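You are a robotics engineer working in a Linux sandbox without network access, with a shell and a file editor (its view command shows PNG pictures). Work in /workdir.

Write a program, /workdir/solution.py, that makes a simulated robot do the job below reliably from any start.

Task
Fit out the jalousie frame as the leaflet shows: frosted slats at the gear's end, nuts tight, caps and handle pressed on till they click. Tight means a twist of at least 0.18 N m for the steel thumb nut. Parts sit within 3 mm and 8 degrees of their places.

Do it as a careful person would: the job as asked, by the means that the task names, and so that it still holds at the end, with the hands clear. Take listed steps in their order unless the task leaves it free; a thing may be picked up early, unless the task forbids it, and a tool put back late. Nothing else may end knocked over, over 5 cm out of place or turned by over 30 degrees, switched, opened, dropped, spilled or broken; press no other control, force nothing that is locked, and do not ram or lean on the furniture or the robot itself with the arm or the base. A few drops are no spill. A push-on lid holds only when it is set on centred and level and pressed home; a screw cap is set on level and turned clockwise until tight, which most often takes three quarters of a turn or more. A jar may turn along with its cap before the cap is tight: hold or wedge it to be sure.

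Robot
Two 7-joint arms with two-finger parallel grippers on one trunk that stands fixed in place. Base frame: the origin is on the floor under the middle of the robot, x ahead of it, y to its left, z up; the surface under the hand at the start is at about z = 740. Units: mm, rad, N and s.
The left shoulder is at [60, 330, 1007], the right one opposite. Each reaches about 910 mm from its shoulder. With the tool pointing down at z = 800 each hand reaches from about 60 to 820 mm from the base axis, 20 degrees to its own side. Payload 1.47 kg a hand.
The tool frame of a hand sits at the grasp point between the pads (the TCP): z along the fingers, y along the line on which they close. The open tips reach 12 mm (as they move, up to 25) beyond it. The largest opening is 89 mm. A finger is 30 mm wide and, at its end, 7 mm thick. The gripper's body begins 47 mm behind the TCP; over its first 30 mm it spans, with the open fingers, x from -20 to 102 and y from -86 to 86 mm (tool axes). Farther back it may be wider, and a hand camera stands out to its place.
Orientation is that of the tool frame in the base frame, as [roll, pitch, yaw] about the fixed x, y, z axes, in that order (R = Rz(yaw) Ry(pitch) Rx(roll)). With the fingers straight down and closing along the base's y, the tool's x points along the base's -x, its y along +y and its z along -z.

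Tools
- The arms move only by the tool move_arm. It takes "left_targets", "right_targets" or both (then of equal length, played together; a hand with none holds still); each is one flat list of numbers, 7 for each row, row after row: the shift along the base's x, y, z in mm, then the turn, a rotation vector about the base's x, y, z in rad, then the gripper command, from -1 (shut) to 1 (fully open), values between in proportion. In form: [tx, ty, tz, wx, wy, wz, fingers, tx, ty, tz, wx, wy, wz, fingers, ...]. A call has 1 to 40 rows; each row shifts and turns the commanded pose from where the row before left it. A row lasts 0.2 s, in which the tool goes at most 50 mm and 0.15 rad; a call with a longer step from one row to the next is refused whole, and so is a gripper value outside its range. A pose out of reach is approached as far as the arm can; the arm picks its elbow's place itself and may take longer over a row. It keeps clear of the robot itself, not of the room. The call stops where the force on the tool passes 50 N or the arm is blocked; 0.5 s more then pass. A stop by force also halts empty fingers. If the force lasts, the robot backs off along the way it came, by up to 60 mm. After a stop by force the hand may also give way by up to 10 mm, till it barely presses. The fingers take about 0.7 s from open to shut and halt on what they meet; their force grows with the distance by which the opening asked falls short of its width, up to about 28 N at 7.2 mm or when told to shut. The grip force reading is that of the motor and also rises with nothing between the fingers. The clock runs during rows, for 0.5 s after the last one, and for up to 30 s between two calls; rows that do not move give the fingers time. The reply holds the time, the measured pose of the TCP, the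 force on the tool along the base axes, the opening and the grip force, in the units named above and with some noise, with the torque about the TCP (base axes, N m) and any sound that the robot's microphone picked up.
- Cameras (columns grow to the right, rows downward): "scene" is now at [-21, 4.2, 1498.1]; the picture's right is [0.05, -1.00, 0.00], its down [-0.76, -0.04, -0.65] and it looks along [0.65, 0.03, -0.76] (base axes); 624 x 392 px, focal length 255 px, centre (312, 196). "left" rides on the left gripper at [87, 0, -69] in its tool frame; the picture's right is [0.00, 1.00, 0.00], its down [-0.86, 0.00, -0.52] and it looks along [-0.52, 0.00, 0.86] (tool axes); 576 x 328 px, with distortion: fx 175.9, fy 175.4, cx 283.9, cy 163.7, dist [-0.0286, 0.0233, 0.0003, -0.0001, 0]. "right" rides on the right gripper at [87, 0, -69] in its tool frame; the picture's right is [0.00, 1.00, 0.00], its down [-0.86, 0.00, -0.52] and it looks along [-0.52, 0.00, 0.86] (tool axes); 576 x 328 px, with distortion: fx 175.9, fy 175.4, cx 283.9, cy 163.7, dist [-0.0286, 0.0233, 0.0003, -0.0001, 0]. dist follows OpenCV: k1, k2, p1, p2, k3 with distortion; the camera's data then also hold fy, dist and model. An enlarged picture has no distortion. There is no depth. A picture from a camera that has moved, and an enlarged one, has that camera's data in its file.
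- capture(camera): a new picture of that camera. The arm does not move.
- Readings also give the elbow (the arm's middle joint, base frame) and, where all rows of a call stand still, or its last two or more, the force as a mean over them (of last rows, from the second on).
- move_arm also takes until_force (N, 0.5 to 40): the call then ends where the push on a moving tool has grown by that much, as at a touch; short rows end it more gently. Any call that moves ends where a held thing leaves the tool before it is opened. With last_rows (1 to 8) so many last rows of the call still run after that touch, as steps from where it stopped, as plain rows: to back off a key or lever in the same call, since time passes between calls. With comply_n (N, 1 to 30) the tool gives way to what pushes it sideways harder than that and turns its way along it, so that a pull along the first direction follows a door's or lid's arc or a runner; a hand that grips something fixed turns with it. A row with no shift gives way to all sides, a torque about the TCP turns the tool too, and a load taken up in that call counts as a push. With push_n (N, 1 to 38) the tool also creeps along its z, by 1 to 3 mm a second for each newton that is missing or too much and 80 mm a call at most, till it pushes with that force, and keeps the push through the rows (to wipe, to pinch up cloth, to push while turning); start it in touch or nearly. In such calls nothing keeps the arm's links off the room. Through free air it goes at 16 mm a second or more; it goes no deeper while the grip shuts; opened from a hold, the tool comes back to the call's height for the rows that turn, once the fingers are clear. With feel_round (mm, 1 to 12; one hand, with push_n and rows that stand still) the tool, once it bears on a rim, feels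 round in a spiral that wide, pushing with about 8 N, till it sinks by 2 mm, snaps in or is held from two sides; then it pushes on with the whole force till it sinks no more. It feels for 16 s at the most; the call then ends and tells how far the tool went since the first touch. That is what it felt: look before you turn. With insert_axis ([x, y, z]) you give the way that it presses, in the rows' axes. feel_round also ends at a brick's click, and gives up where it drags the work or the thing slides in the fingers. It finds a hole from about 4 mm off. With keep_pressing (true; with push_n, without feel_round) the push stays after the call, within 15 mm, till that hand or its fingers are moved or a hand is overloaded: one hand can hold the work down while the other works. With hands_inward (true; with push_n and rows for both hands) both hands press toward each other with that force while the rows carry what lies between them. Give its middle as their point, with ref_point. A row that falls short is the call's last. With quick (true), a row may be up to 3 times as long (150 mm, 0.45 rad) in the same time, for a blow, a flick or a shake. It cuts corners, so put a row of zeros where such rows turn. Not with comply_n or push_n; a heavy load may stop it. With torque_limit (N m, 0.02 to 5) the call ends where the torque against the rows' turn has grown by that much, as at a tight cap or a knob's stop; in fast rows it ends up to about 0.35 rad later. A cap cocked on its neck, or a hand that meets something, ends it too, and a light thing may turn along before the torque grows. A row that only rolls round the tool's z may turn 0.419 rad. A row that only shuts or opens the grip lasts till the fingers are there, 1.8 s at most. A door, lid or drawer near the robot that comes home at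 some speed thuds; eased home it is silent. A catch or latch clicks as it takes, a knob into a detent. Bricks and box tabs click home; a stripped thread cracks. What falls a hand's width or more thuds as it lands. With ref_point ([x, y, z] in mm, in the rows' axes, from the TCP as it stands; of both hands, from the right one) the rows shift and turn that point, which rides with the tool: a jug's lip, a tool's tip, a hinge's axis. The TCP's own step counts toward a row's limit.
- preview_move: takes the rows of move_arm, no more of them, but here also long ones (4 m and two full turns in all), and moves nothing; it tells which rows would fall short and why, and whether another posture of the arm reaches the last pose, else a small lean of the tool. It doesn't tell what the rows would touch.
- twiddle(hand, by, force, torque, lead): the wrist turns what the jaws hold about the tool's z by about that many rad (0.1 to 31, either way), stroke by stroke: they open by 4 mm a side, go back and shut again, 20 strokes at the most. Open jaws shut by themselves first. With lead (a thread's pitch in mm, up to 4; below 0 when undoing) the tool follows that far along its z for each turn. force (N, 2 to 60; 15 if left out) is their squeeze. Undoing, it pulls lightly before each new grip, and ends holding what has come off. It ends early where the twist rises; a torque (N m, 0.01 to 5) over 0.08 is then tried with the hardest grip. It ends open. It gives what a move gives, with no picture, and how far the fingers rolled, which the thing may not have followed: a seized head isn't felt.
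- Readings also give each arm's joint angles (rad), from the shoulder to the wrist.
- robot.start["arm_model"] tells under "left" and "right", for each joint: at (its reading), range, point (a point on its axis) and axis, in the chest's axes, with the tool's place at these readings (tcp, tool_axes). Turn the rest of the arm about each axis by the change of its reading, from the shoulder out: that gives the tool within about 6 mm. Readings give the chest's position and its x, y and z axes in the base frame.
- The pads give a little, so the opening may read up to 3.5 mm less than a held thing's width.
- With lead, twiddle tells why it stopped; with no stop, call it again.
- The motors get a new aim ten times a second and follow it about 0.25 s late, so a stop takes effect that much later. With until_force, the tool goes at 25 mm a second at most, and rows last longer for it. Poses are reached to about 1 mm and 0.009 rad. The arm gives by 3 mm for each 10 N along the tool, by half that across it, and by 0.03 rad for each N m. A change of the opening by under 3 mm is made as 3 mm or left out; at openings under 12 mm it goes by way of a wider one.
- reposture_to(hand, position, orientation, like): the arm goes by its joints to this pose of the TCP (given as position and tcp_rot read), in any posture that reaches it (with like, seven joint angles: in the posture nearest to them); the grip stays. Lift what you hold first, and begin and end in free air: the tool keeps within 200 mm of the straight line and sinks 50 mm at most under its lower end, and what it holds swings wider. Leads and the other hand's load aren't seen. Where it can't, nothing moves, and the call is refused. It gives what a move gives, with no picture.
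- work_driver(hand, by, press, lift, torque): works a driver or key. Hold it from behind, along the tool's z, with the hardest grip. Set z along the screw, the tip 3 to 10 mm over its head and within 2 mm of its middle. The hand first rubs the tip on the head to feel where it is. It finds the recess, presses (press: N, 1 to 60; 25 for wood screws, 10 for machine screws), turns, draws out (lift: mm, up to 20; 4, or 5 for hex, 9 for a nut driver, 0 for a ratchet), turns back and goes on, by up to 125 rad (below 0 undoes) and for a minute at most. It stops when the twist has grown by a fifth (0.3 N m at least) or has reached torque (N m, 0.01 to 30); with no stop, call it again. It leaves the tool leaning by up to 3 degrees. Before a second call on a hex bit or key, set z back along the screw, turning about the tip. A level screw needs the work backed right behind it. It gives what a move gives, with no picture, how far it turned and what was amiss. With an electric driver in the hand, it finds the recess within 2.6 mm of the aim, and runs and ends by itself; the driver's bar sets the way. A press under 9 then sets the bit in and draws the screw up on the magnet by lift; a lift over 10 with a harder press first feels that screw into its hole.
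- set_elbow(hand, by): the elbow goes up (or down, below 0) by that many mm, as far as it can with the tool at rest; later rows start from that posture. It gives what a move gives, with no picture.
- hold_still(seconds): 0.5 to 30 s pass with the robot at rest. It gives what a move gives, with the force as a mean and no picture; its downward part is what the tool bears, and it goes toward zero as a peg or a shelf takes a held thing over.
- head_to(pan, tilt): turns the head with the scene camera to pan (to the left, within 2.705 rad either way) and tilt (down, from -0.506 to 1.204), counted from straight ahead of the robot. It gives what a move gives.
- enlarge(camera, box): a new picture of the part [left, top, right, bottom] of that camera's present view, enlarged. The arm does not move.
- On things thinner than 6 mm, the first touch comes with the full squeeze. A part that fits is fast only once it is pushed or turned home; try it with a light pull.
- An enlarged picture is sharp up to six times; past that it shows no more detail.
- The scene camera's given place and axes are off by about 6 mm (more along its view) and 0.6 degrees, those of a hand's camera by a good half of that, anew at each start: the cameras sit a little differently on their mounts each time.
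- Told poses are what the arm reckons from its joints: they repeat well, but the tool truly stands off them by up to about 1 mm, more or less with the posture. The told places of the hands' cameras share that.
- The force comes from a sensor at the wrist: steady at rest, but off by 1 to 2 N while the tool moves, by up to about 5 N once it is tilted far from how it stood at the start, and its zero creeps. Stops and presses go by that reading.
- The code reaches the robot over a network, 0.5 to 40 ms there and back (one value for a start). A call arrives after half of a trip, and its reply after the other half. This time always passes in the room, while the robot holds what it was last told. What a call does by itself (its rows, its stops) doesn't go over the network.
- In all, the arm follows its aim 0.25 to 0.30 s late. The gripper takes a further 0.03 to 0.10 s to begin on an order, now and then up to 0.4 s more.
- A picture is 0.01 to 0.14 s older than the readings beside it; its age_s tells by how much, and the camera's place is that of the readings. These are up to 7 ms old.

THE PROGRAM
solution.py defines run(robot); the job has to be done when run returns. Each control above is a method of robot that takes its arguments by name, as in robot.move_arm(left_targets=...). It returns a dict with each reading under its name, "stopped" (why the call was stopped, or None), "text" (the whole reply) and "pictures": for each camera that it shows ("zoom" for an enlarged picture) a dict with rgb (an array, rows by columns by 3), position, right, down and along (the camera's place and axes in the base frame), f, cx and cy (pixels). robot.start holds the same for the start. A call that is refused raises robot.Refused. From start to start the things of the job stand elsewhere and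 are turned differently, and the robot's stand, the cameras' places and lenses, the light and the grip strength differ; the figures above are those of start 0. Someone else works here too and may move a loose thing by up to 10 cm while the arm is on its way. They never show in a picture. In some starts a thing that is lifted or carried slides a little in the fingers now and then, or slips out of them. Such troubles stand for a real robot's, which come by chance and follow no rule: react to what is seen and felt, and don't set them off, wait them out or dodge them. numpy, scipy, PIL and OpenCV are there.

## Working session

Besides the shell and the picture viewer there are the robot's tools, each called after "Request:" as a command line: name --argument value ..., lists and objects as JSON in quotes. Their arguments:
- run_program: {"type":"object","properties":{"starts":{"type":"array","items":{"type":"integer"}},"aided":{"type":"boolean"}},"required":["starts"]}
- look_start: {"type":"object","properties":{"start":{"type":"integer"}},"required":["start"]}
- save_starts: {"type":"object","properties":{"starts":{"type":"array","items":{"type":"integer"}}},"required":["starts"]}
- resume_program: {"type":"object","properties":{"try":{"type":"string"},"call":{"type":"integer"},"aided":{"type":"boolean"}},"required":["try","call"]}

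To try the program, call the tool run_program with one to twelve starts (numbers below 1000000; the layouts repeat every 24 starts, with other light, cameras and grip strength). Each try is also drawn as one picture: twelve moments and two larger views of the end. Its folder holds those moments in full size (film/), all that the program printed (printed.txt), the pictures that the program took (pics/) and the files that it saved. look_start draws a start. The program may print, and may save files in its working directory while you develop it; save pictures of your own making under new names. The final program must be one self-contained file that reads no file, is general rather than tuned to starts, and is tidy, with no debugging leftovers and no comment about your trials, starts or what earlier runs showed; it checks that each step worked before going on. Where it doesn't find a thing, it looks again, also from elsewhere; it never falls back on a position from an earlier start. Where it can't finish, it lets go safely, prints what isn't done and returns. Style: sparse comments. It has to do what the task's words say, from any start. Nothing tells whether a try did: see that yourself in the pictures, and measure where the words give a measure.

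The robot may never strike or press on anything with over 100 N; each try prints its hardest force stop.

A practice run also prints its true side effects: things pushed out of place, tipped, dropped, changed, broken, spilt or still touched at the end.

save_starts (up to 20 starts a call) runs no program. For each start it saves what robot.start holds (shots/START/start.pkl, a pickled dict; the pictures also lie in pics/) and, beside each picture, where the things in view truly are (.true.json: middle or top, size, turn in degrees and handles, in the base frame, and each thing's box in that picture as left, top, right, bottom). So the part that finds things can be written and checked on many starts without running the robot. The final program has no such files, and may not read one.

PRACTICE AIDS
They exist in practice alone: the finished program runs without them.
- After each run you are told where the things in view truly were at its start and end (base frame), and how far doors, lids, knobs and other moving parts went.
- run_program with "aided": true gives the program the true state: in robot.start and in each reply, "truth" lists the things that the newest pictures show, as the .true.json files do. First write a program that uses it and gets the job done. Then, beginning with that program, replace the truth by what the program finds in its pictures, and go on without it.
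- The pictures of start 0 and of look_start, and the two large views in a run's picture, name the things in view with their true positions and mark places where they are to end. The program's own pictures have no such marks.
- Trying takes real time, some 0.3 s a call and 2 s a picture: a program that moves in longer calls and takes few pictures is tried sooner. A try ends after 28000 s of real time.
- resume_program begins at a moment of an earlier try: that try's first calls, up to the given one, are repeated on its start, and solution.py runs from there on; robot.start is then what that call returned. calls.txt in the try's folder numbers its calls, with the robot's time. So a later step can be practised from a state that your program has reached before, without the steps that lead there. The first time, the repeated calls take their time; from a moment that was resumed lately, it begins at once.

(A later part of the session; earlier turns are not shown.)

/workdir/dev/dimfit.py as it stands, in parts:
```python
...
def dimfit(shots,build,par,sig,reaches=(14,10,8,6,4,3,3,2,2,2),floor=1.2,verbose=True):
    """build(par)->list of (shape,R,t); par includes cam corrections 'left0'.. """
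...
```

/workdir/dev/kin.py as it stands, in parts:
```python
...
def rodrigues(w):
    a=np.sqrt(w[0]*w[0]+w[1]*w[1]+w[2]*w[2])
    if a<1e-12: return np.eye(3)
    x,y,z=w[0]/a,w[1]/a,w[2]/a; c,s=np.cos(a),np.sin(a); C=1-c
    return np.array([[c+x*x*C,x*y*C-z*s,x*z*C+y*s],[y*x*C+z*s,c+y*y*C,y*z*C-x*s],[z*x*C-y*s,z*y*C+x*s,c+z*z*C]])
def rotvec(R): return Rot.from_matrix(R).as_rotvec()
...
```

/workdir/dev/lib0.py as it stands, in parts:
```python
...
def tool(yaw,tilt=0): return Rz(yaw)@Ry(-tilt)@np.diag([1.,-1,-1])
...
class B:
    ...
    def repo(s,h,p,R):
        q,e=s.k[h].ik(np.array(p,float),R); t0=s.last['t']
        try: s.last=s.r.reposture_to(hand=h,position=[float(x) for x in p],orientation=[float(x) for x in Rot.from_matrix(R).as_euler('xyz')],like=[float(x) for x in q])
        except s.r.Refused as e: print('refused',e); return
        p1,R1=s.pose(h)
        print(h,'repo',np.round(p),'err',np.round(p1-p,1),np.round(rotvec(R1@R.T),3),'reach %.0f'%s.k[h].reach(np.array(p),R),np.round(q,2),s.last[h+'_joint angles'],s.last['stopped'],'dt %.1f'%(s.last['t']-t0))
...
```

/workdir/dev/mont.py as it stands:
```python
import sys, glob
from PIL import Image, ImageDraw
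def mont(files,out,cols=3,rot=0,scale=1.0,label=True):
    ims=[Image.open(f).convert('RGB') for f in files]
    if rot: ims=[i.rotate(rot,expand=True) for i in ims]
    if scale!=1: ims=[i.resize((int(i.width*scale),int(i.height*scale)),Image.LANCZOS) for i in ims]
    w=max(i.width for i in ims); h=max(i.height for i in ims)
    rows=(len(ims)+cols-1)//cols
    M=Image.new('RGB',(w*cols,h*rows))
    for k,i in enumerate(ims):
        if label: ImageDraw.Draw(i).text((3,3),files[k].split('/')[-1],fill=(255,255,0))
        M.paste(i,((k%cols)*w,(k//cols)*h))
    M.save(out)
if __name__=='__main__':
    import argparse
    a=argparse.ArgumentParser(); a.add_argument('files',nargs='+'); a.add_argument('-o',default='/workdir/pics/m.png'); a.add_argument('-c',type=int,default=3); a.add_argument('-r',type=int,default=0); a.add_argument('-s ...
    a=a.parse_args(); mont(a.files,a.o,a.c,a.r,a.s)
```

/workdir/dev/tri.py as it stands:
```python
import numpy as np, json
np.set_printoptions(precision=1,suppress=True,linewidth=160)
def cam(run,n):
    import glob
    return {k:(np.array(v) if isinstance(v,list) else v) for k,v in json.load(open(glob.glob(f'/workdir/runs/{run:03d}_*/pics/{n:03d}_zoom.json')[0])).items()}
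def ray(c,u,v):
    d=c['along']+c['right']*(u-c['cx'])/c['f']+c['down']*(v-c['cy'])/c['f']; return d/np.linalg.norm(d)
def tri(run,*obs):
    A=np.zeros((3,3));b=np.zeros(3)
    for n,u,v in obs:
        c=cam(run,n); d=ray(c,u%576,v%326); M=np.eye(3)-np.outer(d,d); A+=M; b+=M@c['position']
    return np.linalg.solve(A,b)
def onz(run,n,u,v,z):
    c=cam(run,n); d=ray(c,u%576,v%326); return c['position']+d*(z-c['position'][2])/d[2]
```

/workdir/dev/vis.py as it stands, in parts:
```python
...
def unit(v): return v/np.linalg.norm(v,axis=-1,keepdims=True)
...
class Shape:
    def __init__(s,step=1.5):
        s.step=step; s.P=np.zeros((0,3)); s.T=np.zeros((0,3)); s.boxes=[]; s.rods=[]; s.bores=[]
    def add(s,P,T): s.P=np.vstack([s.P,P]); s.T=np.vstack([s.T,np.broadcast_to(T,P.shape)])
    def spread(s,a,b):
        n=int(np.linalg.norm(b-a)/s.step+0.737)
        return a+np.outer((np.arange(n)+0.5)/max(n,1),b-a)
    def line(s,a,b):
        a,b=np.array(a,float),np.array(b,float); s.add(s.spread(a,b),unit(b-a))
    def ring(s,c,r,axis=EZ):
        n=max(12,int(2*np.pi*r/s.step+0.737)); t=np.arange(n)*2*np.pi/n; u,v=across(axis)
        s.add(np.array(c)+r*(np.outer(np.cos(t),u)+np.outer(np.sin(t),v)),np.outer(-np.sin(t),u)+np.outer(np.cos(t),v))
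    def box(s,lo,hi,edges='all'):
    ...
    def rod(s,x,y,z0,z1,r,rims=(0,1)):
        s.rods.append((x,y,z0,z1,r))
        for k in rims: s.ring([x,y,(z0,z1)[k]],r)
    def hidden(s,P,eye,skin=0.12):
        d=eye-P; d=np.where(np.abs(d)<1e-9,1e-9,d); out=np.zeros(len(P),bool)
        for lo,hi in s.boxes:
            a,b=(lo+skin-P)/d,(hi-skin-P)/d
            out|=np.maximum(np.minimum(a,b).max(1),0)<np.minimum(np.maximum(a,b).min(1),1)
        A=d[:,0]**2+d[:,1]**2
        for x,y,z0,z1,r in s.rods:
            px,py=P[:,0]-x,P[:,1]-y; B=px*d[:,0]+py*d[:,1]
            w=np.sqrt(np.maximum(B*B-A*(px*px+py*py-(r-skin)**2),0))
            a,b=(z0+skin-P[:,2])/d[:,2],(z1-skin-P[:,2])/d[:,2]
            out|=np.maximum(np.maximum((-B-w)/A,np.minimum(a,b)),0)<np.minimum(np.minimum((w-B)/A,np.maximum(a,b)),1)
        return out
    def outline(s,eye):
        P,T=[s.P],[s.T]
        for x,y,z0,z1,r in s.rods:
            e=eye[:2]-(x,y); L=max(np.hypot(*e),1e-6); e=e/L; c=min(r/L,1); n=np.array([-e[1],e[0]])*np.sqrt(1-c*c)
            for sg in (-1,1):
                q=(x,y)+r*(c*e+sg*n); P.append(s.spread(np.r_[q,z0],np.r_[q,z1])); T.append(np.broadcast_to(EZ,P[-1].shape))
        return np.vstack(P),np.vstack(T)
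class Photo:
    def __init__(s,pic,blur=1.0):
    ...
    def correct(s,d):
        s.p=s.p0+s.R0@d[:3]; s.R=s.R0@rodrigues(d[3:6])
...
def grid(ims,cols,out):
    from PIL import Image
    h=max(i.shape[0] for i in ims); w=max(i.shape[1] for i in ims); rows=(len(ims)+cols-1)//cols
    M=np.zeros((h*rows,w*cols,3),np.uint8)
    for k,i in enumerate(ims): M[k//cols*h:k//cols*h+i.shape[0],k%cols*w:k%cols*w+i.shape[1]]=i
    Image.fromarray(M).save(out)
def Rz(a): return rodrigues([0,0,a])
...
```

View /workdir/pics/m.png

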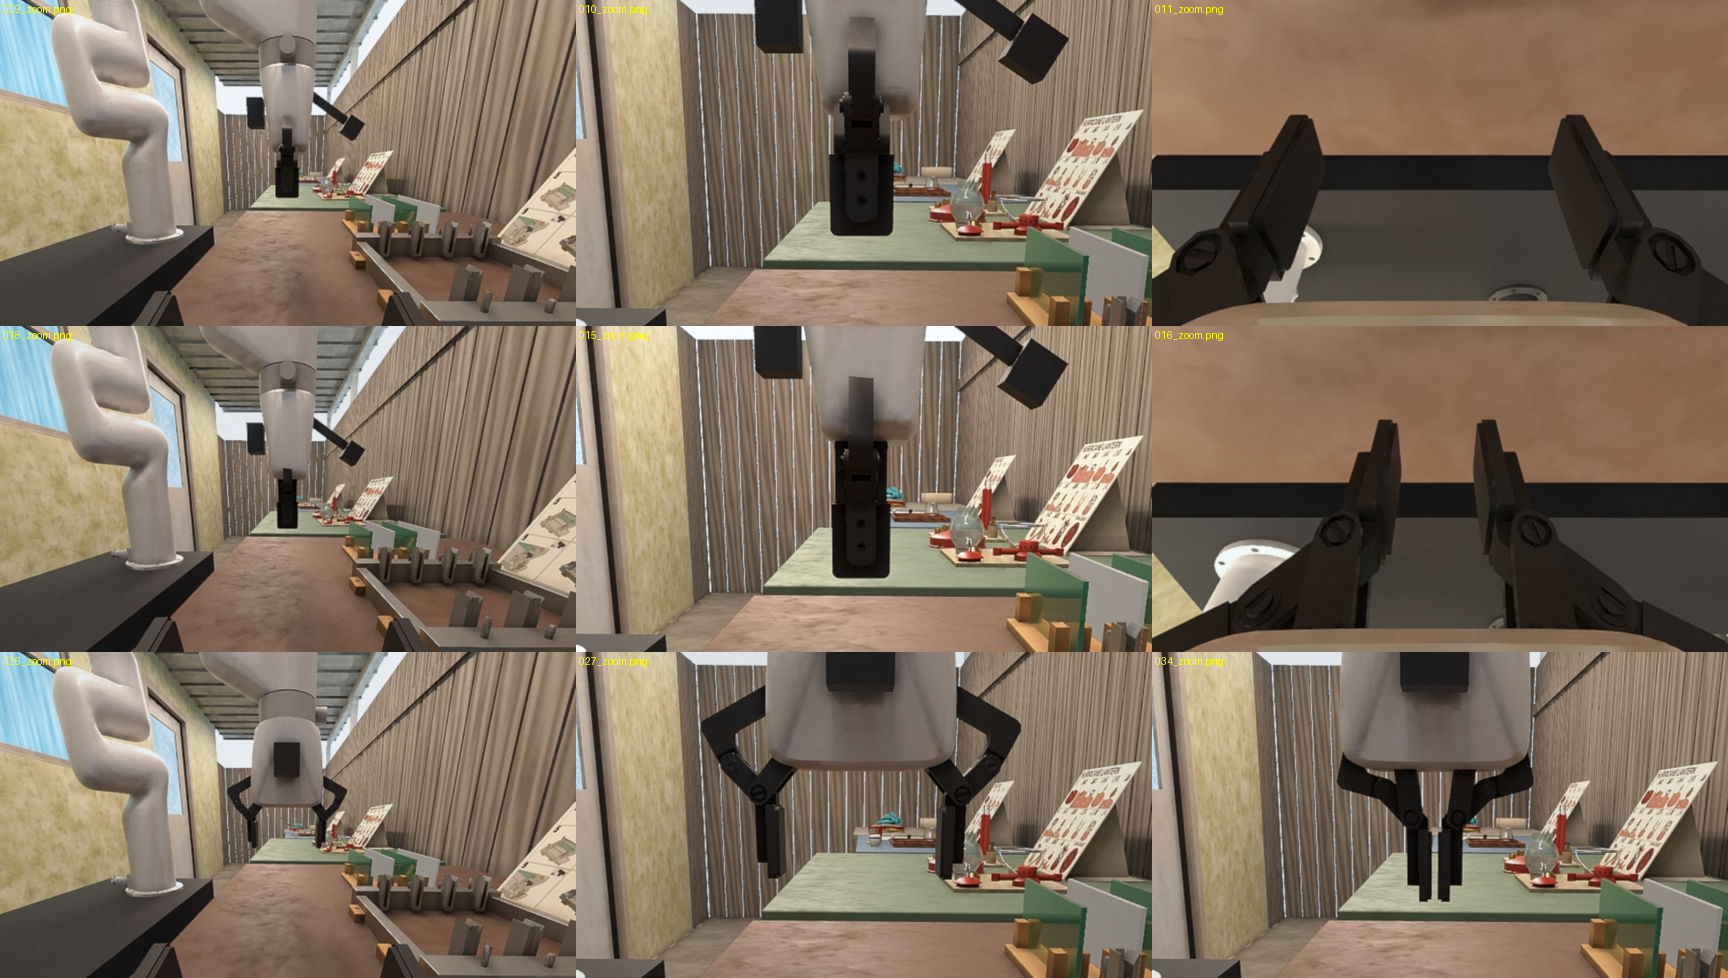

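```bash
cd /workdir/dev; python3 - <<'EOF'
import pickle,numpy as np
from vis import *
np.set_printoptions(precision=1,suppress=True)
S=[s for s in pickle.load(open('/workdir/runs/007_start0/shots.pkl','rb')) if s['tag']=='grip']
def bp(i,pts,ax,val=0):
    s=S[i]; ph=Photo(s); ph.correct(np.array([2.26,.81,-1.55,.003,0,-.0044])); p,R=s['other']; out=[]
    for u,v in pts:
        d=R.T@ph.R@np.r_[(np.array([u%576,v%326])-ph.c)/ph.f,1]; e=R.T@(ph.p-p); out.append(e+d*(val-e[ax])/d[ax])
    print(i,s['ow'],*out)
bp(1,[(830,235),(893,235),(830,154),(846,222),(877,222)],1,-51)
bp(1,[(758,52),(803,52),(998,62),(1034,83),(1068,42),(1034,16),(825,112),(917,110)],1,0)
bp(0,[(247,98),(259,62),(314,62),(259,38),(314,38),(314,93)],1,0)
bp(7,[(767,878),(782,878),(757,862),(757,806),(783,806),(747,792),(719,765),(702,722),(712,712),(766,688),(767,757),(785,769),(797,769)],0,-8)
bp(11,[(1419,901),(1430,901),(1407,885),(1407,830),(1431,832),(1402,818),(1378,797),(1340,789),(1338,757),(1345,757),(1395,770),(1418,770)],0,-8)
bp(6,[(252,775),(254,735),(261,718),(261,690),(313,690),(327,712),(261,680),(245,655)],0,0)
bp(6,[(274,742),(300,776)],0,-45)
EOF
cat > fit_parts.py <<'EOF'
import pickle,sys
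from dimfit import *
A=pickle.load(open('/workdir/runs/005_start0/shots.pkl','rb'))[1:]
cam={f'right{i}':v for i,v in enumerate([2.26,.81,-1.55,3.0,0.15,-4.4])}
D=np.pi/180
class N:
    def __init__(s,p): s.__dict__=p
def pose(n): return Rz(n.yaw*D)@rodrigues([0,n.tilt*D,0])@Rz(n.spin*D),np.array([n.x,n.y,n.z])
def nut(p):
    n=N(p); s=Shape(0.7); s.rod(0,0,-16,n.h,n.r0); s.rod(0,0,n.h,n.top,n.r1); s.ring([0,0,n.top],n.rb); return [(s,*pose(n))]
def cap(p):
    n=N(p); s=Shape(0.7); s.rod(0,0,-9,n.h,n.r0); s.ring([0,0,n.top],n.r1); return [(s,*pose(n))]
def worm(p):
    n=N(p); s=Shape(0.7); s.rod(0,0,-27,n.a,n.r0); s.rod(0,0,n.a,n.b,n.r1);s.rod(0,0,n.b,n.top,n.r0); return [(s,*pose(n))]
def housing(p):
    n=N(p); s=Shape(0.7); s.rod(0,0,0,n.h,n.r0); s.ring([0,0,n.h],n.rb)
    for sx in(-1,1):
        s.rod(sx*n.d,0,0,n.t,n.r1); s.ring([sx*n.d,0,n.t],n.re)
    s.box([-34,-n.w,0],[34,n.w,n.t2],'none')
    for sy in(-1,1):
        for z in (0,n.t2): s.line([-34,sy*n.w,z],[34,sy*n.w,z])
    return [(s,*pose(n))]
def tee(p):
    n=N(p); s=Shape(0.7); s.rod(0,0,-16,n.h,n.r0); s.ring([0,0,-16],n.rb); s.box([-n.w,-n.L,n.a],[n.w,n.L,n.b]); return [(s,*pose(n))]
ims=[]
for f,idx,par,fix in (
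 (housing,(0,1,2),dict(x=795,y=-239,z=745,yaw=-49,tilt=8,spin=0,h=27,r0=17.5,rb=5.5,d=40,t=6,r1=11,re=4.5,w=10,t2=6),('d',)),
 (tee,(3,4,5),dict(x=894,y=-311,z=750,yaw=79,tilt=112,spin=0,h=9,r0=8.5,rb=5,w=6,L=23.5,a=3,b=15.5),()),
 (worm,(6,7,8),dict(x=716,y=-381,z=750,yaw=107,tilt=84,spin=0,a=-15,b=6,top=27,r0=4,r1=9),('spin',)),
 (nut,(9,10,11),dict(x=695,y=-326,z=760,yaw=-138,tilt=77,spin=0,h=4,top=16,r0=7,r1=13,rb=4),('spin',)),
 (nut,(12,13,14),dict(x=598,y=-293,z=765,yaw=0,tilt=0,spin=0,h=4,top=16,r0=7,r1=13,rb=4),('spin','yaw','tilt')),
 (cap,(15,16,17),dict(x=555,y=-296,z=758,yaw=0,tilt=0,spin=0,h=7,top=9,r0=8,r1=6),('spin','yaw','tilt'))):
    par.update(cam); sig={k:0 for k in par}; sig.update(x=3,y=3,z=3,yaw=10,tilt=5,spin=3); sig['*']=0
    for k in fix: sig[k]=0
    sh=[A[i] for i in idx]
    for j,s in enumerate(sh):
        s['vid']=j
        for i in range(3): par[f'v{j}_{i}']=0; sig[f'v{j}_{i}']=0
    par,im=dimfit(sh,f,par,sig,(14,10,8,6,5,4),0.6,False)
    for k in par:
        if sig[k]==0 and k not in fix and not k.startswith('right'): sig[k]=0.2 if k[0]=='v' else 1
    par,im=dimfit(sh,f,par,sig,(6,5,4,4,3,3,2,2),0.6,False); ims+=[i[30:620,250:900] for i in im[:2]]
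grid([cv2.resize(i,None,fx=.7,fy=.7,interpolation=cv2.INTER_AREA) for i in ims],4,'/workdir/pics/m.png')
EOF
python3 fit_parts.py | awk 'NR%2==0' | sed 's/, v0_0.*//'
```

```text
1 88.8 [-20.4 -51.   22.9] [ 20.8 -51.   22.7] [-19.9 -51.  -27.8] [ -9.9 -51.   14.5] [ 10.3 -51.   14.4]
1 88.8 [-56.    0.  -80.5] [-31.7   0.  -80.7] [ 73.9   0.  -76.2] [ 94.2   0.  -65.7] [110.9   0.  -86.3] [ 91.7   0.  -98.9] [-20.1   0.  -50.2] [ 30.7   0.  -51.5]
0 88.8 [ -55.5    0.  -119.7] [ -37.7    0.  -163. ] [  36.1    0.  -163.3] [ -37.     0.  -190.1] [  35.2    0.  -190.5] [  37.4    0.  -126.3]
7 88.8 [ -8.  -52.4  11.9] [ -8.  -43.9  11.9] [ -8.  -57.8   3. ] [ -8.  -56.7 -27.4] [ -8.  -42.3 -27.5] [ -8.  -62.  -34.7] [ -8.  -76.7 -48.7] [ -8.  -84.7 -70.4] [ -8.  -79.  -75.4] [ -8.  -49.8 -87.3] [ -8.  -50.4 -52.9] [ -8.  -40.8 -46.8] [ -8.  -34.2 -46.9]
11 3.6 [-8.  -8.4 24.3] [-8.  -2.1 24.3] [ -8.  -15.2  15.2] [ -8.  -15.  -15.1] [ -8.   -1.6 -14.1] [ -8.  -17.7 -21.6] [ -8.  -30.8 -32.6] [ -8.  -51.6 -36.8] [ -8.  -52.1 -53.3] [ -8.  -48.3 -53.3] [ -8.  -21.3 -46.7] [ -8.   -8.8 -46.8]
6 88.8 [  0.  -49.1 -89.9] [   0.   -44.8 -140.2] [   0.   -34.8 -160.5] [   0.   -34.1 -192.5] [   0.    34.3 -192.7] [   0.    53.9 -167.8] [   0.   -33.9 -203.5] [   0.   -53.8 -230.2]
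6 88.8 [ -45.   -15.2 -120.4] [-45.   17.6 -82.2]
x=792.80(0.14), y=-237.99(0.15), z=744.44(0.38), yaw=-38.92(2.43), tilt=6.23(0.21), spin=-10.00(2.42), h=27.38(0.36), r0=17.93(0.10), rb=5.27(0.00), t=6.05(0.35), r1=10.46(0.09), re=4.32(0.13), w=10.10(0.10), t2=6.71(0.37)
x=894.51(0.16), y=-311.17(0.14), z=750.38(0.32), yaw=79.15(0.30), tilt=111.54(0.46), spin=-0.42(0.66), h=8.71(0.36), r0=8.04(0.06), rb=4.99(0.14), w=4.70(0.18), L=23.45(0.12), a=2.96(0.18), b=16.14(0.16)
x=715.79(0.14), y=-380.78(0.24), z=750.41(0.31), yaw=109.06(0.17), tilt=83.51(0.41), a=-14.87(0.22), b=5.94(0.22), top=27.24(0.32), r0=3.98(0.06), r1=8.87(0.07)
x=695.19(0.17), y=-326.30(0.19), z=759.47(0.29), yaw=-138.64(0.26), tilt=77.08(0.29), h=5.06(0.17), top=16.16(0.15), r0=7.21(0.10), r1=12.48(0.07), rb=4.01(0.14)
x=598.23(0.13), y=-292.95(0.16), z=765.13(0.39), h=4.92(0.32), top=15.83(0.29), r0=7.55(0.11), r1=12.59(0.05), rb=3.93(0.00)
x=555.27(0.13), y=-296.40(0.16), z=758.19(0.35), h=6.97(0.25), top=9.12(0.27), r0=7.46(0.05), r1=5.53(0.07)
```

View /workdir/pics/m.png

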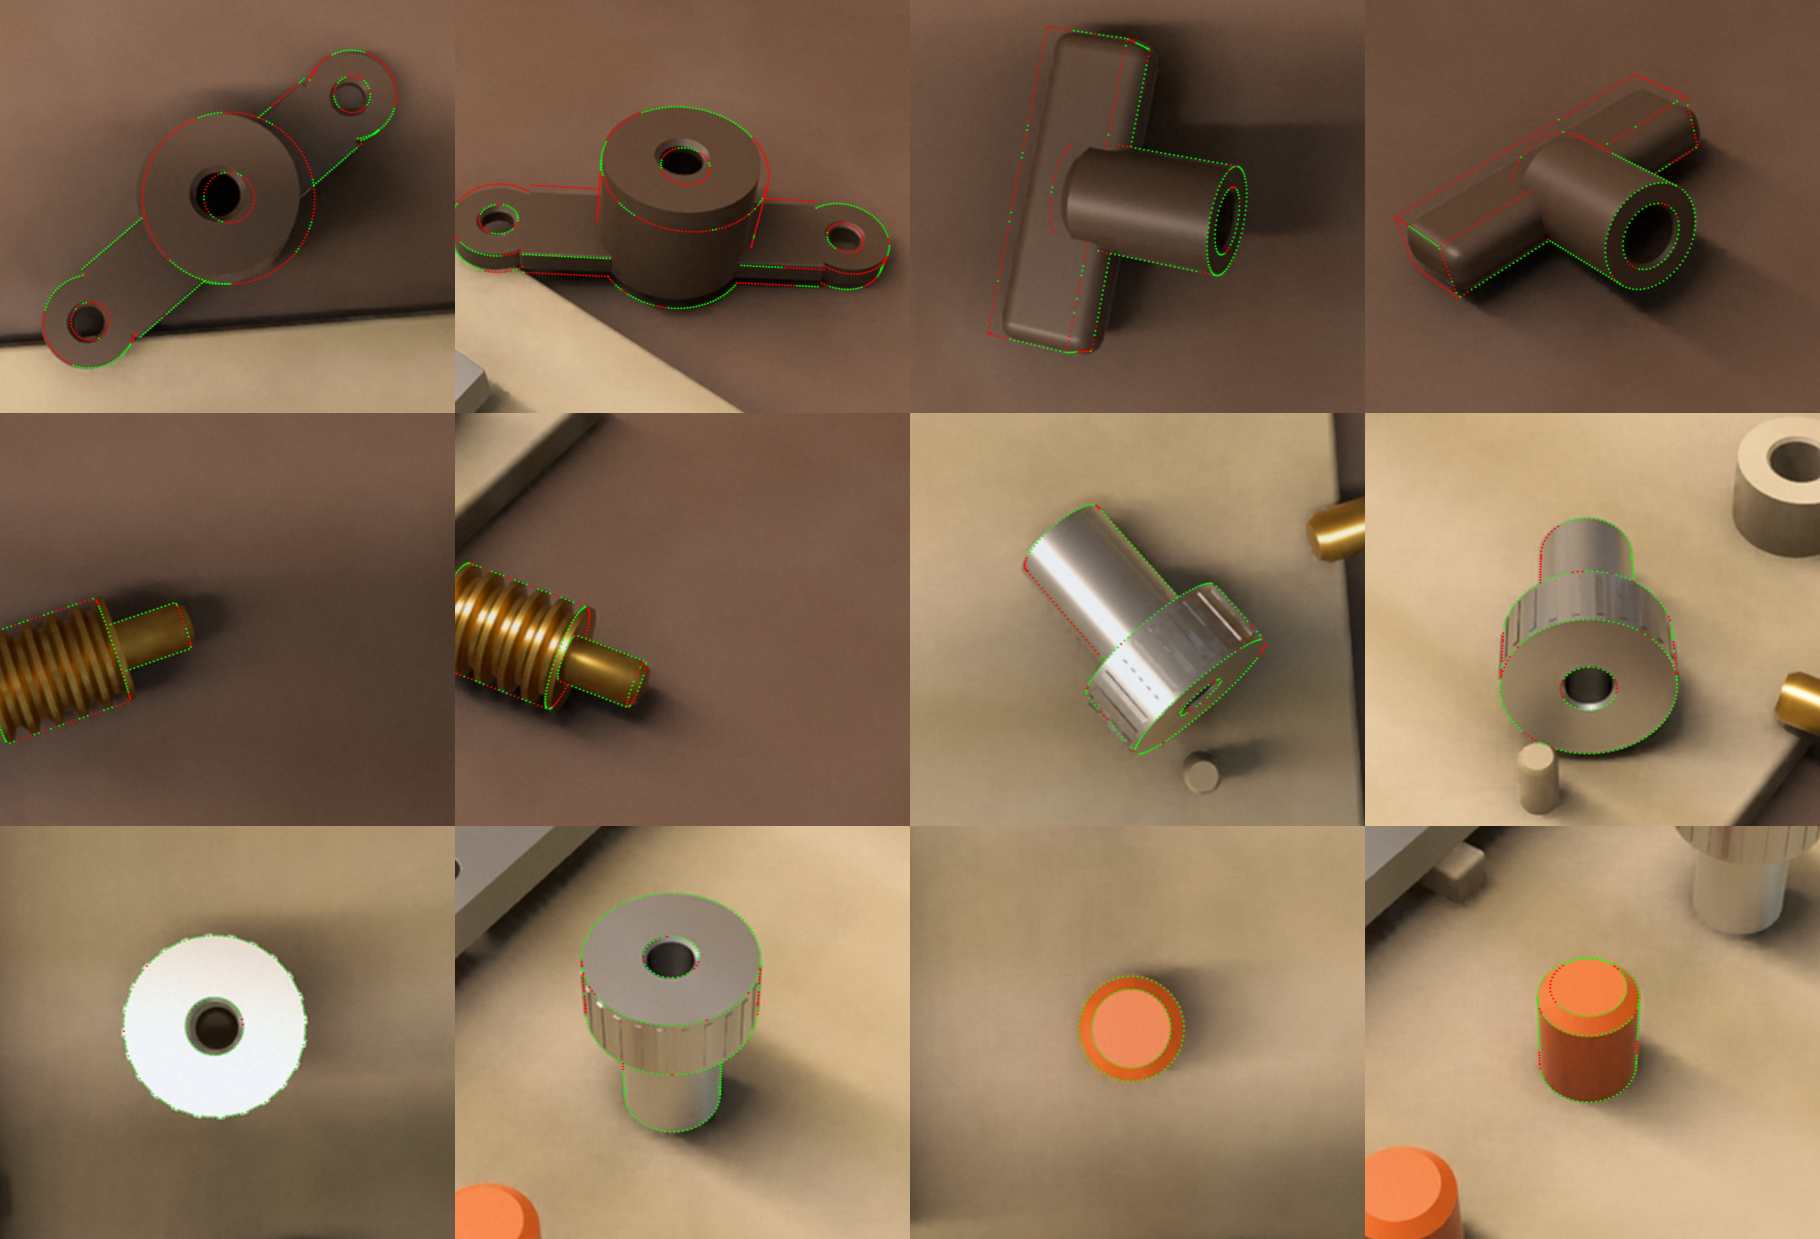

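```bash
cd /workdir; cat dev/kin.py dev/lib0.py > solution.py; cat >> solution.py <<'EOF'
def run(robot):
    import os
    print(os.getcwd(),os.path.exists('/workdir/dev/kin.py'))
    b=B(robot)
    b.repo('left',[400,400,1050],tool(0,0))
    for P,R in (([500,-200,850],tool(0,0)),([742,-120,880],tool(30*D,5*D))):
        b.repo('right',P,R); c=np.array(P,float); out=[]
        for d in ([0,0,0],[0,0,0],[.2,0,0],[.2,0,0],[.2,0,0],[.5,0,0],[-.5,0,0],[-.5,0,0],[0,.3,0],[0,.3,0],[0,1,0],[0,-.5,0],[0,0,-1],[0,0,-2],[0,0,-2],[0,0,-10],[0,0,-10],[0,0,0],[0,0,20],[0,0,0]):
            b.last=robot.move_arm(right_targets=[*d,0,0,0,1]); c+=d; p,Q=b.pose('right')
            out.append(f"{d} {np.round(p-c,1)} {np.round(rotvec(Q@R.T)*1000)}")
        print('\n'.join(out))
    print(b.last['text'])
EOF
cd dev; python3 - <<'EOF'
t=open('vis.py').read()
t=t.replace("s.rods=[]; s.bores=[]","s.rods=[]; s.pillows=[]")
t=t.replace("    def hidden(","""    def pillow(s,lo,hi,r):
        lo,hi=np.array(lo,float),np.array(hi,float); s.pillows.append((lo+r,hi-r,r)); s.boxes.append((lo+0.3*r,hi-0.3*r))
    def hidden(""")
t=t.replace("        return np.vstack(P),np.vstack(T)\nclass","""        for lo,hi,r in s.pillows:
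            for k in range(3):
                n=unit(np.cross(np.eye(3)[k],eye-(lo+hi)/2))
                for m in (n,-n):
                    a=np.where(m>0,hi,lo); b=a.copy(); a[k],b[k]=lo[k],hi[k]
                    P.append(s.spread(a,b)+r*m); T.append(np.broadcast_to(np.eye(3)[k],P[-1].shape))
        return np.vstack(P),np.vstack(T)\nclass""")
open('vis.py','w').write(t)
t=open('fit_parts.py').read()
t=t.replace("s.box([-n.w,-n.L,n.a],[n.w,n.L,n.b])","s.pillow([-n.w,-n.L,n.a],[n.w,n.L,n.b],n.rr)").replace("h=9,r0=8.5,rb=5,w=6,L=23.5,a=3,b=15.5","h=7,r0=8,rb=5,w=5,L=24,a=3,b=16,rr=3")
t=t.replace("x=795,y=-239,z=745,yaw=-49,tilt=8,spin=0,h=27,r0=17.5","x=793.5,y=-238,z=744.5,yaw=-49,tilt=8,spin=0,h=27,r0=17").replace("(('d',))","x").replace("w=10,t2=6),('d',))","w=10,t2=6),('d','spin'))")
t=t.replace(" (worm,(6","),(\n (worm,(6",1).replace("for f,idx,par,fix in (","for f,idx,par,fix in ((").replace("'tilt'))):","'tilt'))))[0]:")
t=t.replace("for i in im[:2]","for i in im[:3]").replace("for i in ims],4,","for i in ims],3,").replace("(14,10,8,6,5,4)","(20,14,14,10,8,6,5,4)")
open('fit_parts.py','w').write(t)
EOF
python3 fit_parts.py | awk 'NR%2==0' | sed 's/, v0_0.*//'
cat > fit_big.py <<'EOF'
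import pickle,sys
from dimfit import *
A=pickle.load(open('/workdir/runs/006_start0/shots.pkl','rb'))
cam={f'right{i}':v for i,v in enumerate([2.26,.81,-1.55,3.0,0.15,-4.4])}
cam.update({f'left{i}':v for i,v in enumerate([.56,-4.78,-5.03,-3.76,2.62,-2.34])})
D=np.pi/180
class N:
    def __init__(s,p): s.__dict__=p
def board(p):
    n=N(p); s=Shape(2); s.box([-n.L,-n.W,0],[n.L,n.W,n.h],'upper')
    for x in(-n.rx,n.rx): s.box([x-n.rw,n.r0,9],[x+n.rw,n.r1,16],'top')
    s.step=1
    s.rod(n.qx,n.qy,9,n.qh,n.qr); s.rod(n.p1x,n.p1y,9,n.ph,2.5); s.rod(n.p2x,n.p2y,9,n.ph,2.5)
    for y in(n.b0,n.b1):
        s.box([n.bx-n.bl,y-n.bw,16],[n.bx+n.bl,y+n.bw,n.bh])
        for x in(-90,-30,30,90): s.ring([n.bx+x,y,n.bh],n.br)
    return [(s,Rz(n.yaw*D),np.array([n.x,n.y,740]))]
def rack(p):
    n=N(p); s=Shape(2); s.box([-n.L,-n.W,0],[n.L,n.W,n.h],'upper')
    for x in(-75,-25,25,75):
        s.box([x-2.5,-n.sl,12],[x+2.5,n.sl,n.sh],'upper')
        for sy in(-1,1):
            for sx in(-1,1): s.box([x+sx*n.g0,sy*n.b0,12],[x+sx*n.g1,sy*n.b1,n.bh],'upper')
    return [(s,Rz(n.yaw*D),np.array([n.x,n.y,740]))]
ims=[]
for f,tag,par in ((board,'board',dict(x=630.5,y=-263,yaw=4,L=133,W=98.5,h=9,rx=58,rw=3,r0=13,r1=90,qx=104,qy=-76,qh=21,qr=9.5,p1x=-35,p1y=-78,p2x=38,p2y=-75,ph=21,b0=78,b1=26,bx=0,bl=106,bw=9,bh=25,br=3.6)),
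   (rack,'rack',dict(x=648,y=418,yaw=-2,L=102,W=98,h=12,sl=120,sh=87,g0=3.5,g1=15,b0=68,b1=93,bh=42))):
    par.update(cam); sig={'*':0,'x':3,'y':3,'yaw':2}; sh=[s for s in A if s['tag']==tag]
    par,im=dimfit(sh,f,par,sig,(5,4,3,2),1,False)
    sig['*']=2; sig.update({k:0 for k in cam})
    par,im=dimfit(sh,f,par,sig,(5,4,4,3,3,2,2),1,False); ims+=[i[:,200:950] for i in im[:3]]
grid([cv2.resize(i,None,fx=.8,fy=.8,interpolation=cv2.INTER_AREA) for i in ims],3,'/workdir/pics/m2.png')
EOF
python3 fit_big.py | awk 'NR%2==0'
python3 - <<'EOF'
from tri import *
for u,v in((104,44),(505,69),(471,359),(106,329)): 
    print(onz(3,3,u,v%326 if v<326 else v-1000*0,740) if 0 else '',end='')
c=cam(3,3)
for u,v,z in((104,44,1005),(505,69,1005),(471,359,742),(106,329,742)):
    d=ray(c,u,v); print(c['position']+d*(z-c['position'][2])/d[2])
c={k:np.array(v) for k,v in json.load(open('/workdir/start0/pics/000_scene.json')).items()}
for u,v in((68,287),(520,310),(452,133),(165,124)):
    d=ray(c,u,v); print('table',c['position']+d*(740-c['position'][2])/d[2])
EOF
```

```text
x=792.81(0.14), y=-237.80(0.15), z=746.08(0.34), yaw=-49.10(0.10), tilt=4.83(0.19), h=27.03(0.29), r0=16.80(0.09), rb=4.67(0.20), t=4.96(0.30), r1=10.44(0.08), re=4.50(0.11), w=9.96(0.09), t2=5.32(0.28)
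x=894.39(0.16), y=-311.34(0.14), z=749.96(0.31), yaw=79.22(0.29), tilt=112.91(0.41), spin=0.31(0.56), h=6.78(0.24), r0=7.95(0.07), rb=4.90(0.13), w=4.55(0.30), L=24.00(0.14), a=2.25(0.23), b=15.86(0.20), rr=3.06(0.62)
x=630.65(0.13), y=-264.83(0.13), yaw=4.52(0.04), L=134.80(0.18), W=99.89(0.15), h=7.93(0.34), rx=59.82(0.25), rw=3.58(0.25), r0=11.73(0.83), r1=89.59(0.90), qx=104.79(0.46), qy=-75.12(0.42), qh=21.49(0.83), qr=9.85(0.26), p1x=-35.47(0.57), p1y=-75.59(0.70), p2x=38.59(0.83), p2y=-74.89(0.94), ph=20.61(1.42), b0=77.94(0.16), b1=25.91(0.16), bx=0.08(0.20), bl=106.03(0.21), bw=9.09(0.06), bh=24.41(0.20), br=3.08(0.14)
x=646.36(0.06), y=417.52(0.14), yaw=-1.42(0.04), L=99.97(0.29), W=99.92(0.38), h=10.91(0.82), sl=119.49(0.20), sh=85.95(0.18), g0=3.74(0.22), g1=16.06(0.14), b0=72.33(0.30), b1=96.99(0.26), bh=41.33(0.45)
[1001.5  282.8 1005. ]
[ 969.2 -132.5 1005. ]
[ 826.1 -121.8  742. ]
[855.8 296.1 742. ]
table [227.3 748.  740. ]
table [ 229.3 -571.7  740. ]
table [1063.5 -631.8  740. ]
table [1066.2  814.3  740. ]
```

Request:
run_program --starts '[0]'

```text
start 0: the program ran to its end; ended at 40 s after 43 calls; force stops 0; side effects: none; picture: runs/008_start0/film.png
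truly, at the start (base frame, mm): frosted glass slat middle [623.0, 419.0, 789.0], turned -92.0 degrees; frosted glass slat middle [723.0, 416.0, 789.0], turned -92.0 degrees; green glass slat middle [573.0, 420.0, 789.0], turned -92.0 degrees; green glass slat middle [673.0, 418.0, 789.0], turned -92.0 degrees; link bar middle [625.0, -187.0, 760.0], turned -86.0 degrees; link bar middle [629.0, -239.0, 760.0], turned -86.0 degrees; worm spindle middle [726.0, -412.0, 768.0], turned -57.0 degrees; gear housing middle [794.0, -238.0, 758.0], turned -139.0 degrees; keeper cap middle [555.0, -296.0, 758.0], turned -86.0 degrees; keeper cap middle [513.0, -299.0, 758.0], turned -86.0 degrees; keeper cap middle [651.0, -465.0, 749.0], turned 167.0 degrees; keeper cap middle [487.0, -453.0, 749.0], turned -136.0 degrees; steel thumb nut middle [598.0, -293.0, 765.0], turned -86.0 degrees; steel thumb nut middle [695.0, -326.0, 760.0], turned -20.0 degrees; tee handle middle [894.0, -311.0, 750.0], turned 169.0 degrees
truly, at the end (base frame, mm): frosted glass slat middle [623.0, 419.0, 789.0], turned -92.0 degrees; frosted glass slat middle [723.0, 416.0, 789.0], turned -92.0 degrees; green glass slat middle [573.0, 420.0, 789.0], turned -92.0 degrees; green glass slat middle [673.0, 418.0, 789.0], turned -92.0 degrees; link bar middle [625.0, -187.0, 760.0], turned -86.0 degrees; link bar middle [629.0, -239.0, 760.0], turned -86.0 degrees; worm spindle middle [726.0, -412.0, 768.0], turned -57.0 degrees; gear housing middle [794.0, -238.0, 758.0], turned -139.0 degrees; keeper cap middle [555.0, -296.0, 758.0], turned -86.0 degrees; keeper cap middle [513.0, -299.0, 758.0], turned -86.0 degrees; keeper cap middle [651.0, -465.0, 749.0], turned 167.0 degrees; keeper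 cap middle [487.0, -453.0, 749.0], turned -136.0 degrees; steel thumb nut middle [598.0, -293.0, 765.0], turned -86.0 degrees; steel thumb nut middle [695.0, -326.0, 760.0], turned -20.0 degrees; tee handle middle [894.0, -311.0, 750.0], turned 169.0 degrees; fittings board middle [631.0, -265.0, 751.0], turned -86.0 degrees
0, 0] [ 0.1  0.2 -0.3] [ 2.  2. -2.]
[-0.5, 0, 0] [ 0.6  0.2 -0.3] [ 2.  2. -2.]
[0, 0.3, 0] [ 0.6 -0.1 -0.3] [ 2.  2. -2.]
[0, 0.3, 0] [ 0.6 -0.4 -0.3] [ 2.  2. -2.]
[0, 1, 0] [-0.7 -0.6 -0.3] [ 2.  2. -0.]
[0, -0.5, 0] [-0.5 -0.2 -0.2] [ 2.  2. -2.]
[0, 0, -1] [-0.6 -0.1 -0.3] [ 2.  2. -2.]
[0, 0, -2] [-0.2  0.1 -0.4] [ 2.  2. -2.]
[0, 0, -2] [-0.2 -0.1  0.3] [ 2.  2. -2.]
[0, 0, -10] [ 0.3  0.1 -0.2] [ 2.  2. -2.]
[0, 0, -10] [-0.1 -0.   0.6] [ 2.  2. -2.]
[0, 0, 0] [ 0.  -0.1  0.3] [ 2.  2. -2.]
[0, 0, 20] [ 0.1 -0.1  0.3] [ 2.  2. -2.]
[0, 0, 0] [ 0.2 -0.1  0. ] [ 2.  2. -2.]
right repo [ 742 -120  880] err [ 0.1  0.2 -0.4] [-0.     0.004  0.003] reach 627 [ 0.29  0.93  0.01  0.92  0.02  1.21 -0.24] [0.283, 0.937, 0.019, 0.909, 0.005, 1.215, -0.232] None dt 2.3
[0, 0, 0] [-0.2  0.1  0.2] [-1.  3.  0.]
[0, 0, 0] [-0.2  0.1  0.2] [-1.  3.  0.]
[0.2, 0, 0] [-0.4  0.1  0.1] [-1.  3.  0.]
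[0.2, 0, 0] [-0.6  0.1  0.1] [-1.  3.  0.]
[0.2, 0, 0] [ 0.3 -0.1 -0.2] [-1.  3.  0.]
[0.5, 0, 0] [-0.1 -0.1  0.3] [-1.  3.  0.]
[-0.5, 0, 0] [ 0.3 -0.1  0.2] [-1.  3.  0.]
[-0.5, 0, 0] [-0.1  0.   0.5] [-0.  1.  0.]
[0, 0.3, 0] [-0.2 -0.3  0. ] [-2.  3.  0.]
[0, 0.3, 0] [-0.4  0.6  0. ] [-2.  3.  0.]
[0, 1, 0] [-0.1  0.3  0.1] [-2.  3.  0.]
[0, -0.5, 0] [-0.2 -0.1  0. ] [-2.  3.  0.]
[0, 0, -1] [-0.4 -0.1 -0.2] [-2.  3.  0.]
[0, 0, -2] [-0.4  0.1 -0.2] [-2.  3.  0.]
[0, 0, -2] [-0.3  0.1 -0.6] [-2.  3.  0.]
[0, 0, -10] [-0.   0.1  0.4] [-2.  3.  0.]
[0, 0, -10] [0.3 0.2 0.6] [-1.  2. -1.]
[0, 0, 0] [0.2 0.1 0.5] [-1.  3. -1.]
[0, 0, 20] [-0.   0.1  0.7] [-0.  1. -1.]
[0, 0, 0] [-0.2  0.1  0.2] [-2.  3.  0.]
t: 40.4
left_position: [400.0, 400.2, 1049.8]
left_tcp_rot: [3.138, 0.0, -0.002]
left_ft_force: [0.0, -0.2, -0.2]
left_mean force: [0.01, 0.07, 0.02]
left_ft_torque: [0.04, 0.0, 0.0]
left_gripper_width: 88.8
left_grasp_force: 0.1
left_joint angles: [-0.202, -0.449, -0.003, 2.234, 0.002, 1.358, -0.206]
left_elbow: [-17.9, 314.1, 1293.9]
right_position: [741.9, -118.8, 875.2]
right_tcp_rot: [-3.142, -0.084, 0.524]
right_ft_force: [-0.1, -0.2, 0.1]
right_mean force: [-0.06, -0.38, 0.11]
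right_ft_torque: [0.03, -0.01, 0.01]
right_gripper_width: 88.8
right_grasp_force: 0.1
right_joint angles: [0.284, 0.939, 0.021, 0.918, 0.003, 1.203, -0.229]
right_elbow: [316.0, -254.1, 1138.0]
right joints allow a turn about the tool's z of: [3.491, -2.967]
chest position: [-0.2, -0.1, 1006.9]
chest axes: [[1.0, 0.0, 0.0], [0.0, 1.0, 0.0], [0.0, 0.0, 1.0]]
head pan, tilt: [0.051, 0.867]
```

```bash
cd /workdir; head -44 runs/008_start0/printed.txt | cut -c1-100; python3 dev/mont.py pics/m.png pics/m2.png -c 1 -o pics/m3.png -s 0.85
```

```text
/workdir/runs/008_start0 True
left repo [ 400  400 1050] err [-0.1  0.4 -0.3] [-0.004 -0.     0.002] reach 397 [-0.2  -0.45 -0.   
right repo [ 500 -200  850] err [-0.2 -0.7  0. ] [ 0.002  0.002 -0.004] reach 394 [ 0.29  0.13  0.  
[0, 0, 0] [-0.3  0.3 -0.2] [ 2.  2. -2.]
[0, 0, 0] [-0.3  0.2 -0.2] [ 2.  2. -2.]
[0.2, 0, 0] [-0.5  0.2 -0.2] [ 2.  2. -2.]
[0.2, 0, 0] [ 0.4  0.2 -0.2] [ 2.  2. -2.]
[0.2, 0, 0] [ 0.1  0.2 -0.3] [ 2.  2. -2.]
[0.5, 0, 0] [-0.4  0.2 -0.3] [ 2.  2. -2.]
[-0.5, 0, 0] [ 0.1  0.2 -0.3] [ 2.  2. -2.]
[-0.5, 0, 0] [ 0.6  0.2 -0.3] [ 2.  2. -2.]
[0, 0.3, 0] [ 0.6 -0.1 -0.3] [ 2.  2. -2.]
[0, 0.3, 0] [ 0.6 -0.4 -0.3] [ 2.  2. -2.]
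[0, 1, 0] [-0.7 -0.6 -0.3] [ 2.  2. -0.]
[0, -0.5, 0] [-0.5 -0.2 -0.2] [ 2.  2. -2.]
[0, 0, -1] [-0.6 -0.1 -0.3] [ 2.  2. -2.]
[0, 0, -2] [-0.2  0.1 -0.4] [ 2.  2. -2.]
[0, 0, -2] [-0.2 -0.1  0.3] [ 2.  2. -2.]
[0, 0, -10] [ 0.3  0.1 -0.2] [ 2.  2. -2.]
[0, 0, -10] [-0.1 -0.   0.6] [ 2.  2. -2.]
[0, 0, 0] [ 0.  -0.1  0.3] [ 2.  2. -2.]
[0, 0, 20] [ 0.1 -0.1  0.3] [ 2.  2. -2.]
[0, 0, 0] [ 0.2 -0.1  0. ] [ 2.  2. -2.]
right repo [ 742 -120  880] err [ 0.1  0.2 -0.4] [-0.     0.004  0.003] reach 627 [ 0.29  0.93  0.01
[0, 0, 0] [-0.2  0.1  0.2] [-1.  3.  0.]
[0, 0, 0] [-0.2  0.1  0.2] [-1.  3.  0.]
[0.2, 0, 0] [-0.4  0.1  0.1] [-1.  3.  0.]
[0.2, 0, 0] [-0.6  0.1  0.1] [-1.  3.  0.]
[0.2, 0, 0] [ 0.3 -0.1 -0.2] [-1.  3.  0.]
[0.5, 0, 0] [-0.1 -0.1  0.3] [-1.  3.  0.]
[-0.5, 0, 0] [ 0.3 -0.1  0.2] [-1.  3.  0.]
[-0.5, 0, 0] [-0.1  0.   0.5] [-0.  1.  0.]
[0, 0.3, 0] [-0.2 -0.3  0. ] [-2.  3.  0.]
[0, 0.3, 0] [-0.4  0.6  0. ] [-2.  3.  0.]
[0, 1, 0] [-0.1  0.3  0.1] [-2.  3.  0.]
[0, -0.5, 0] [-0.2 -0.1  0. ] [-2.  3.  0.]
[0, 0, -1] [-0.4 -0.1 -0.2] [-2.  3.  0.]
[0, 0, -2] [-0.4  0.1 -0.2] [-2.  3.  0.]
[0, 0, -2] [-0.3  0.1 -0.6] [-2.  3.  0.]
[0, 0, -10] [-0.   0.1  0.4] [-2.  3.  0.]
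[0, 0, -10] [0.3 0.2 0.6] [-1.  2. -1.]
[0, 0, 0] [0.2 0.1 0.5] [-1.  3. -1.]
[0, 0, 20] [-0.   0.1  0.7] [-0.  1. -1.]
[0, 0, 0] [-0.2  0.1  0.2] [-2.  3.  0.]
```

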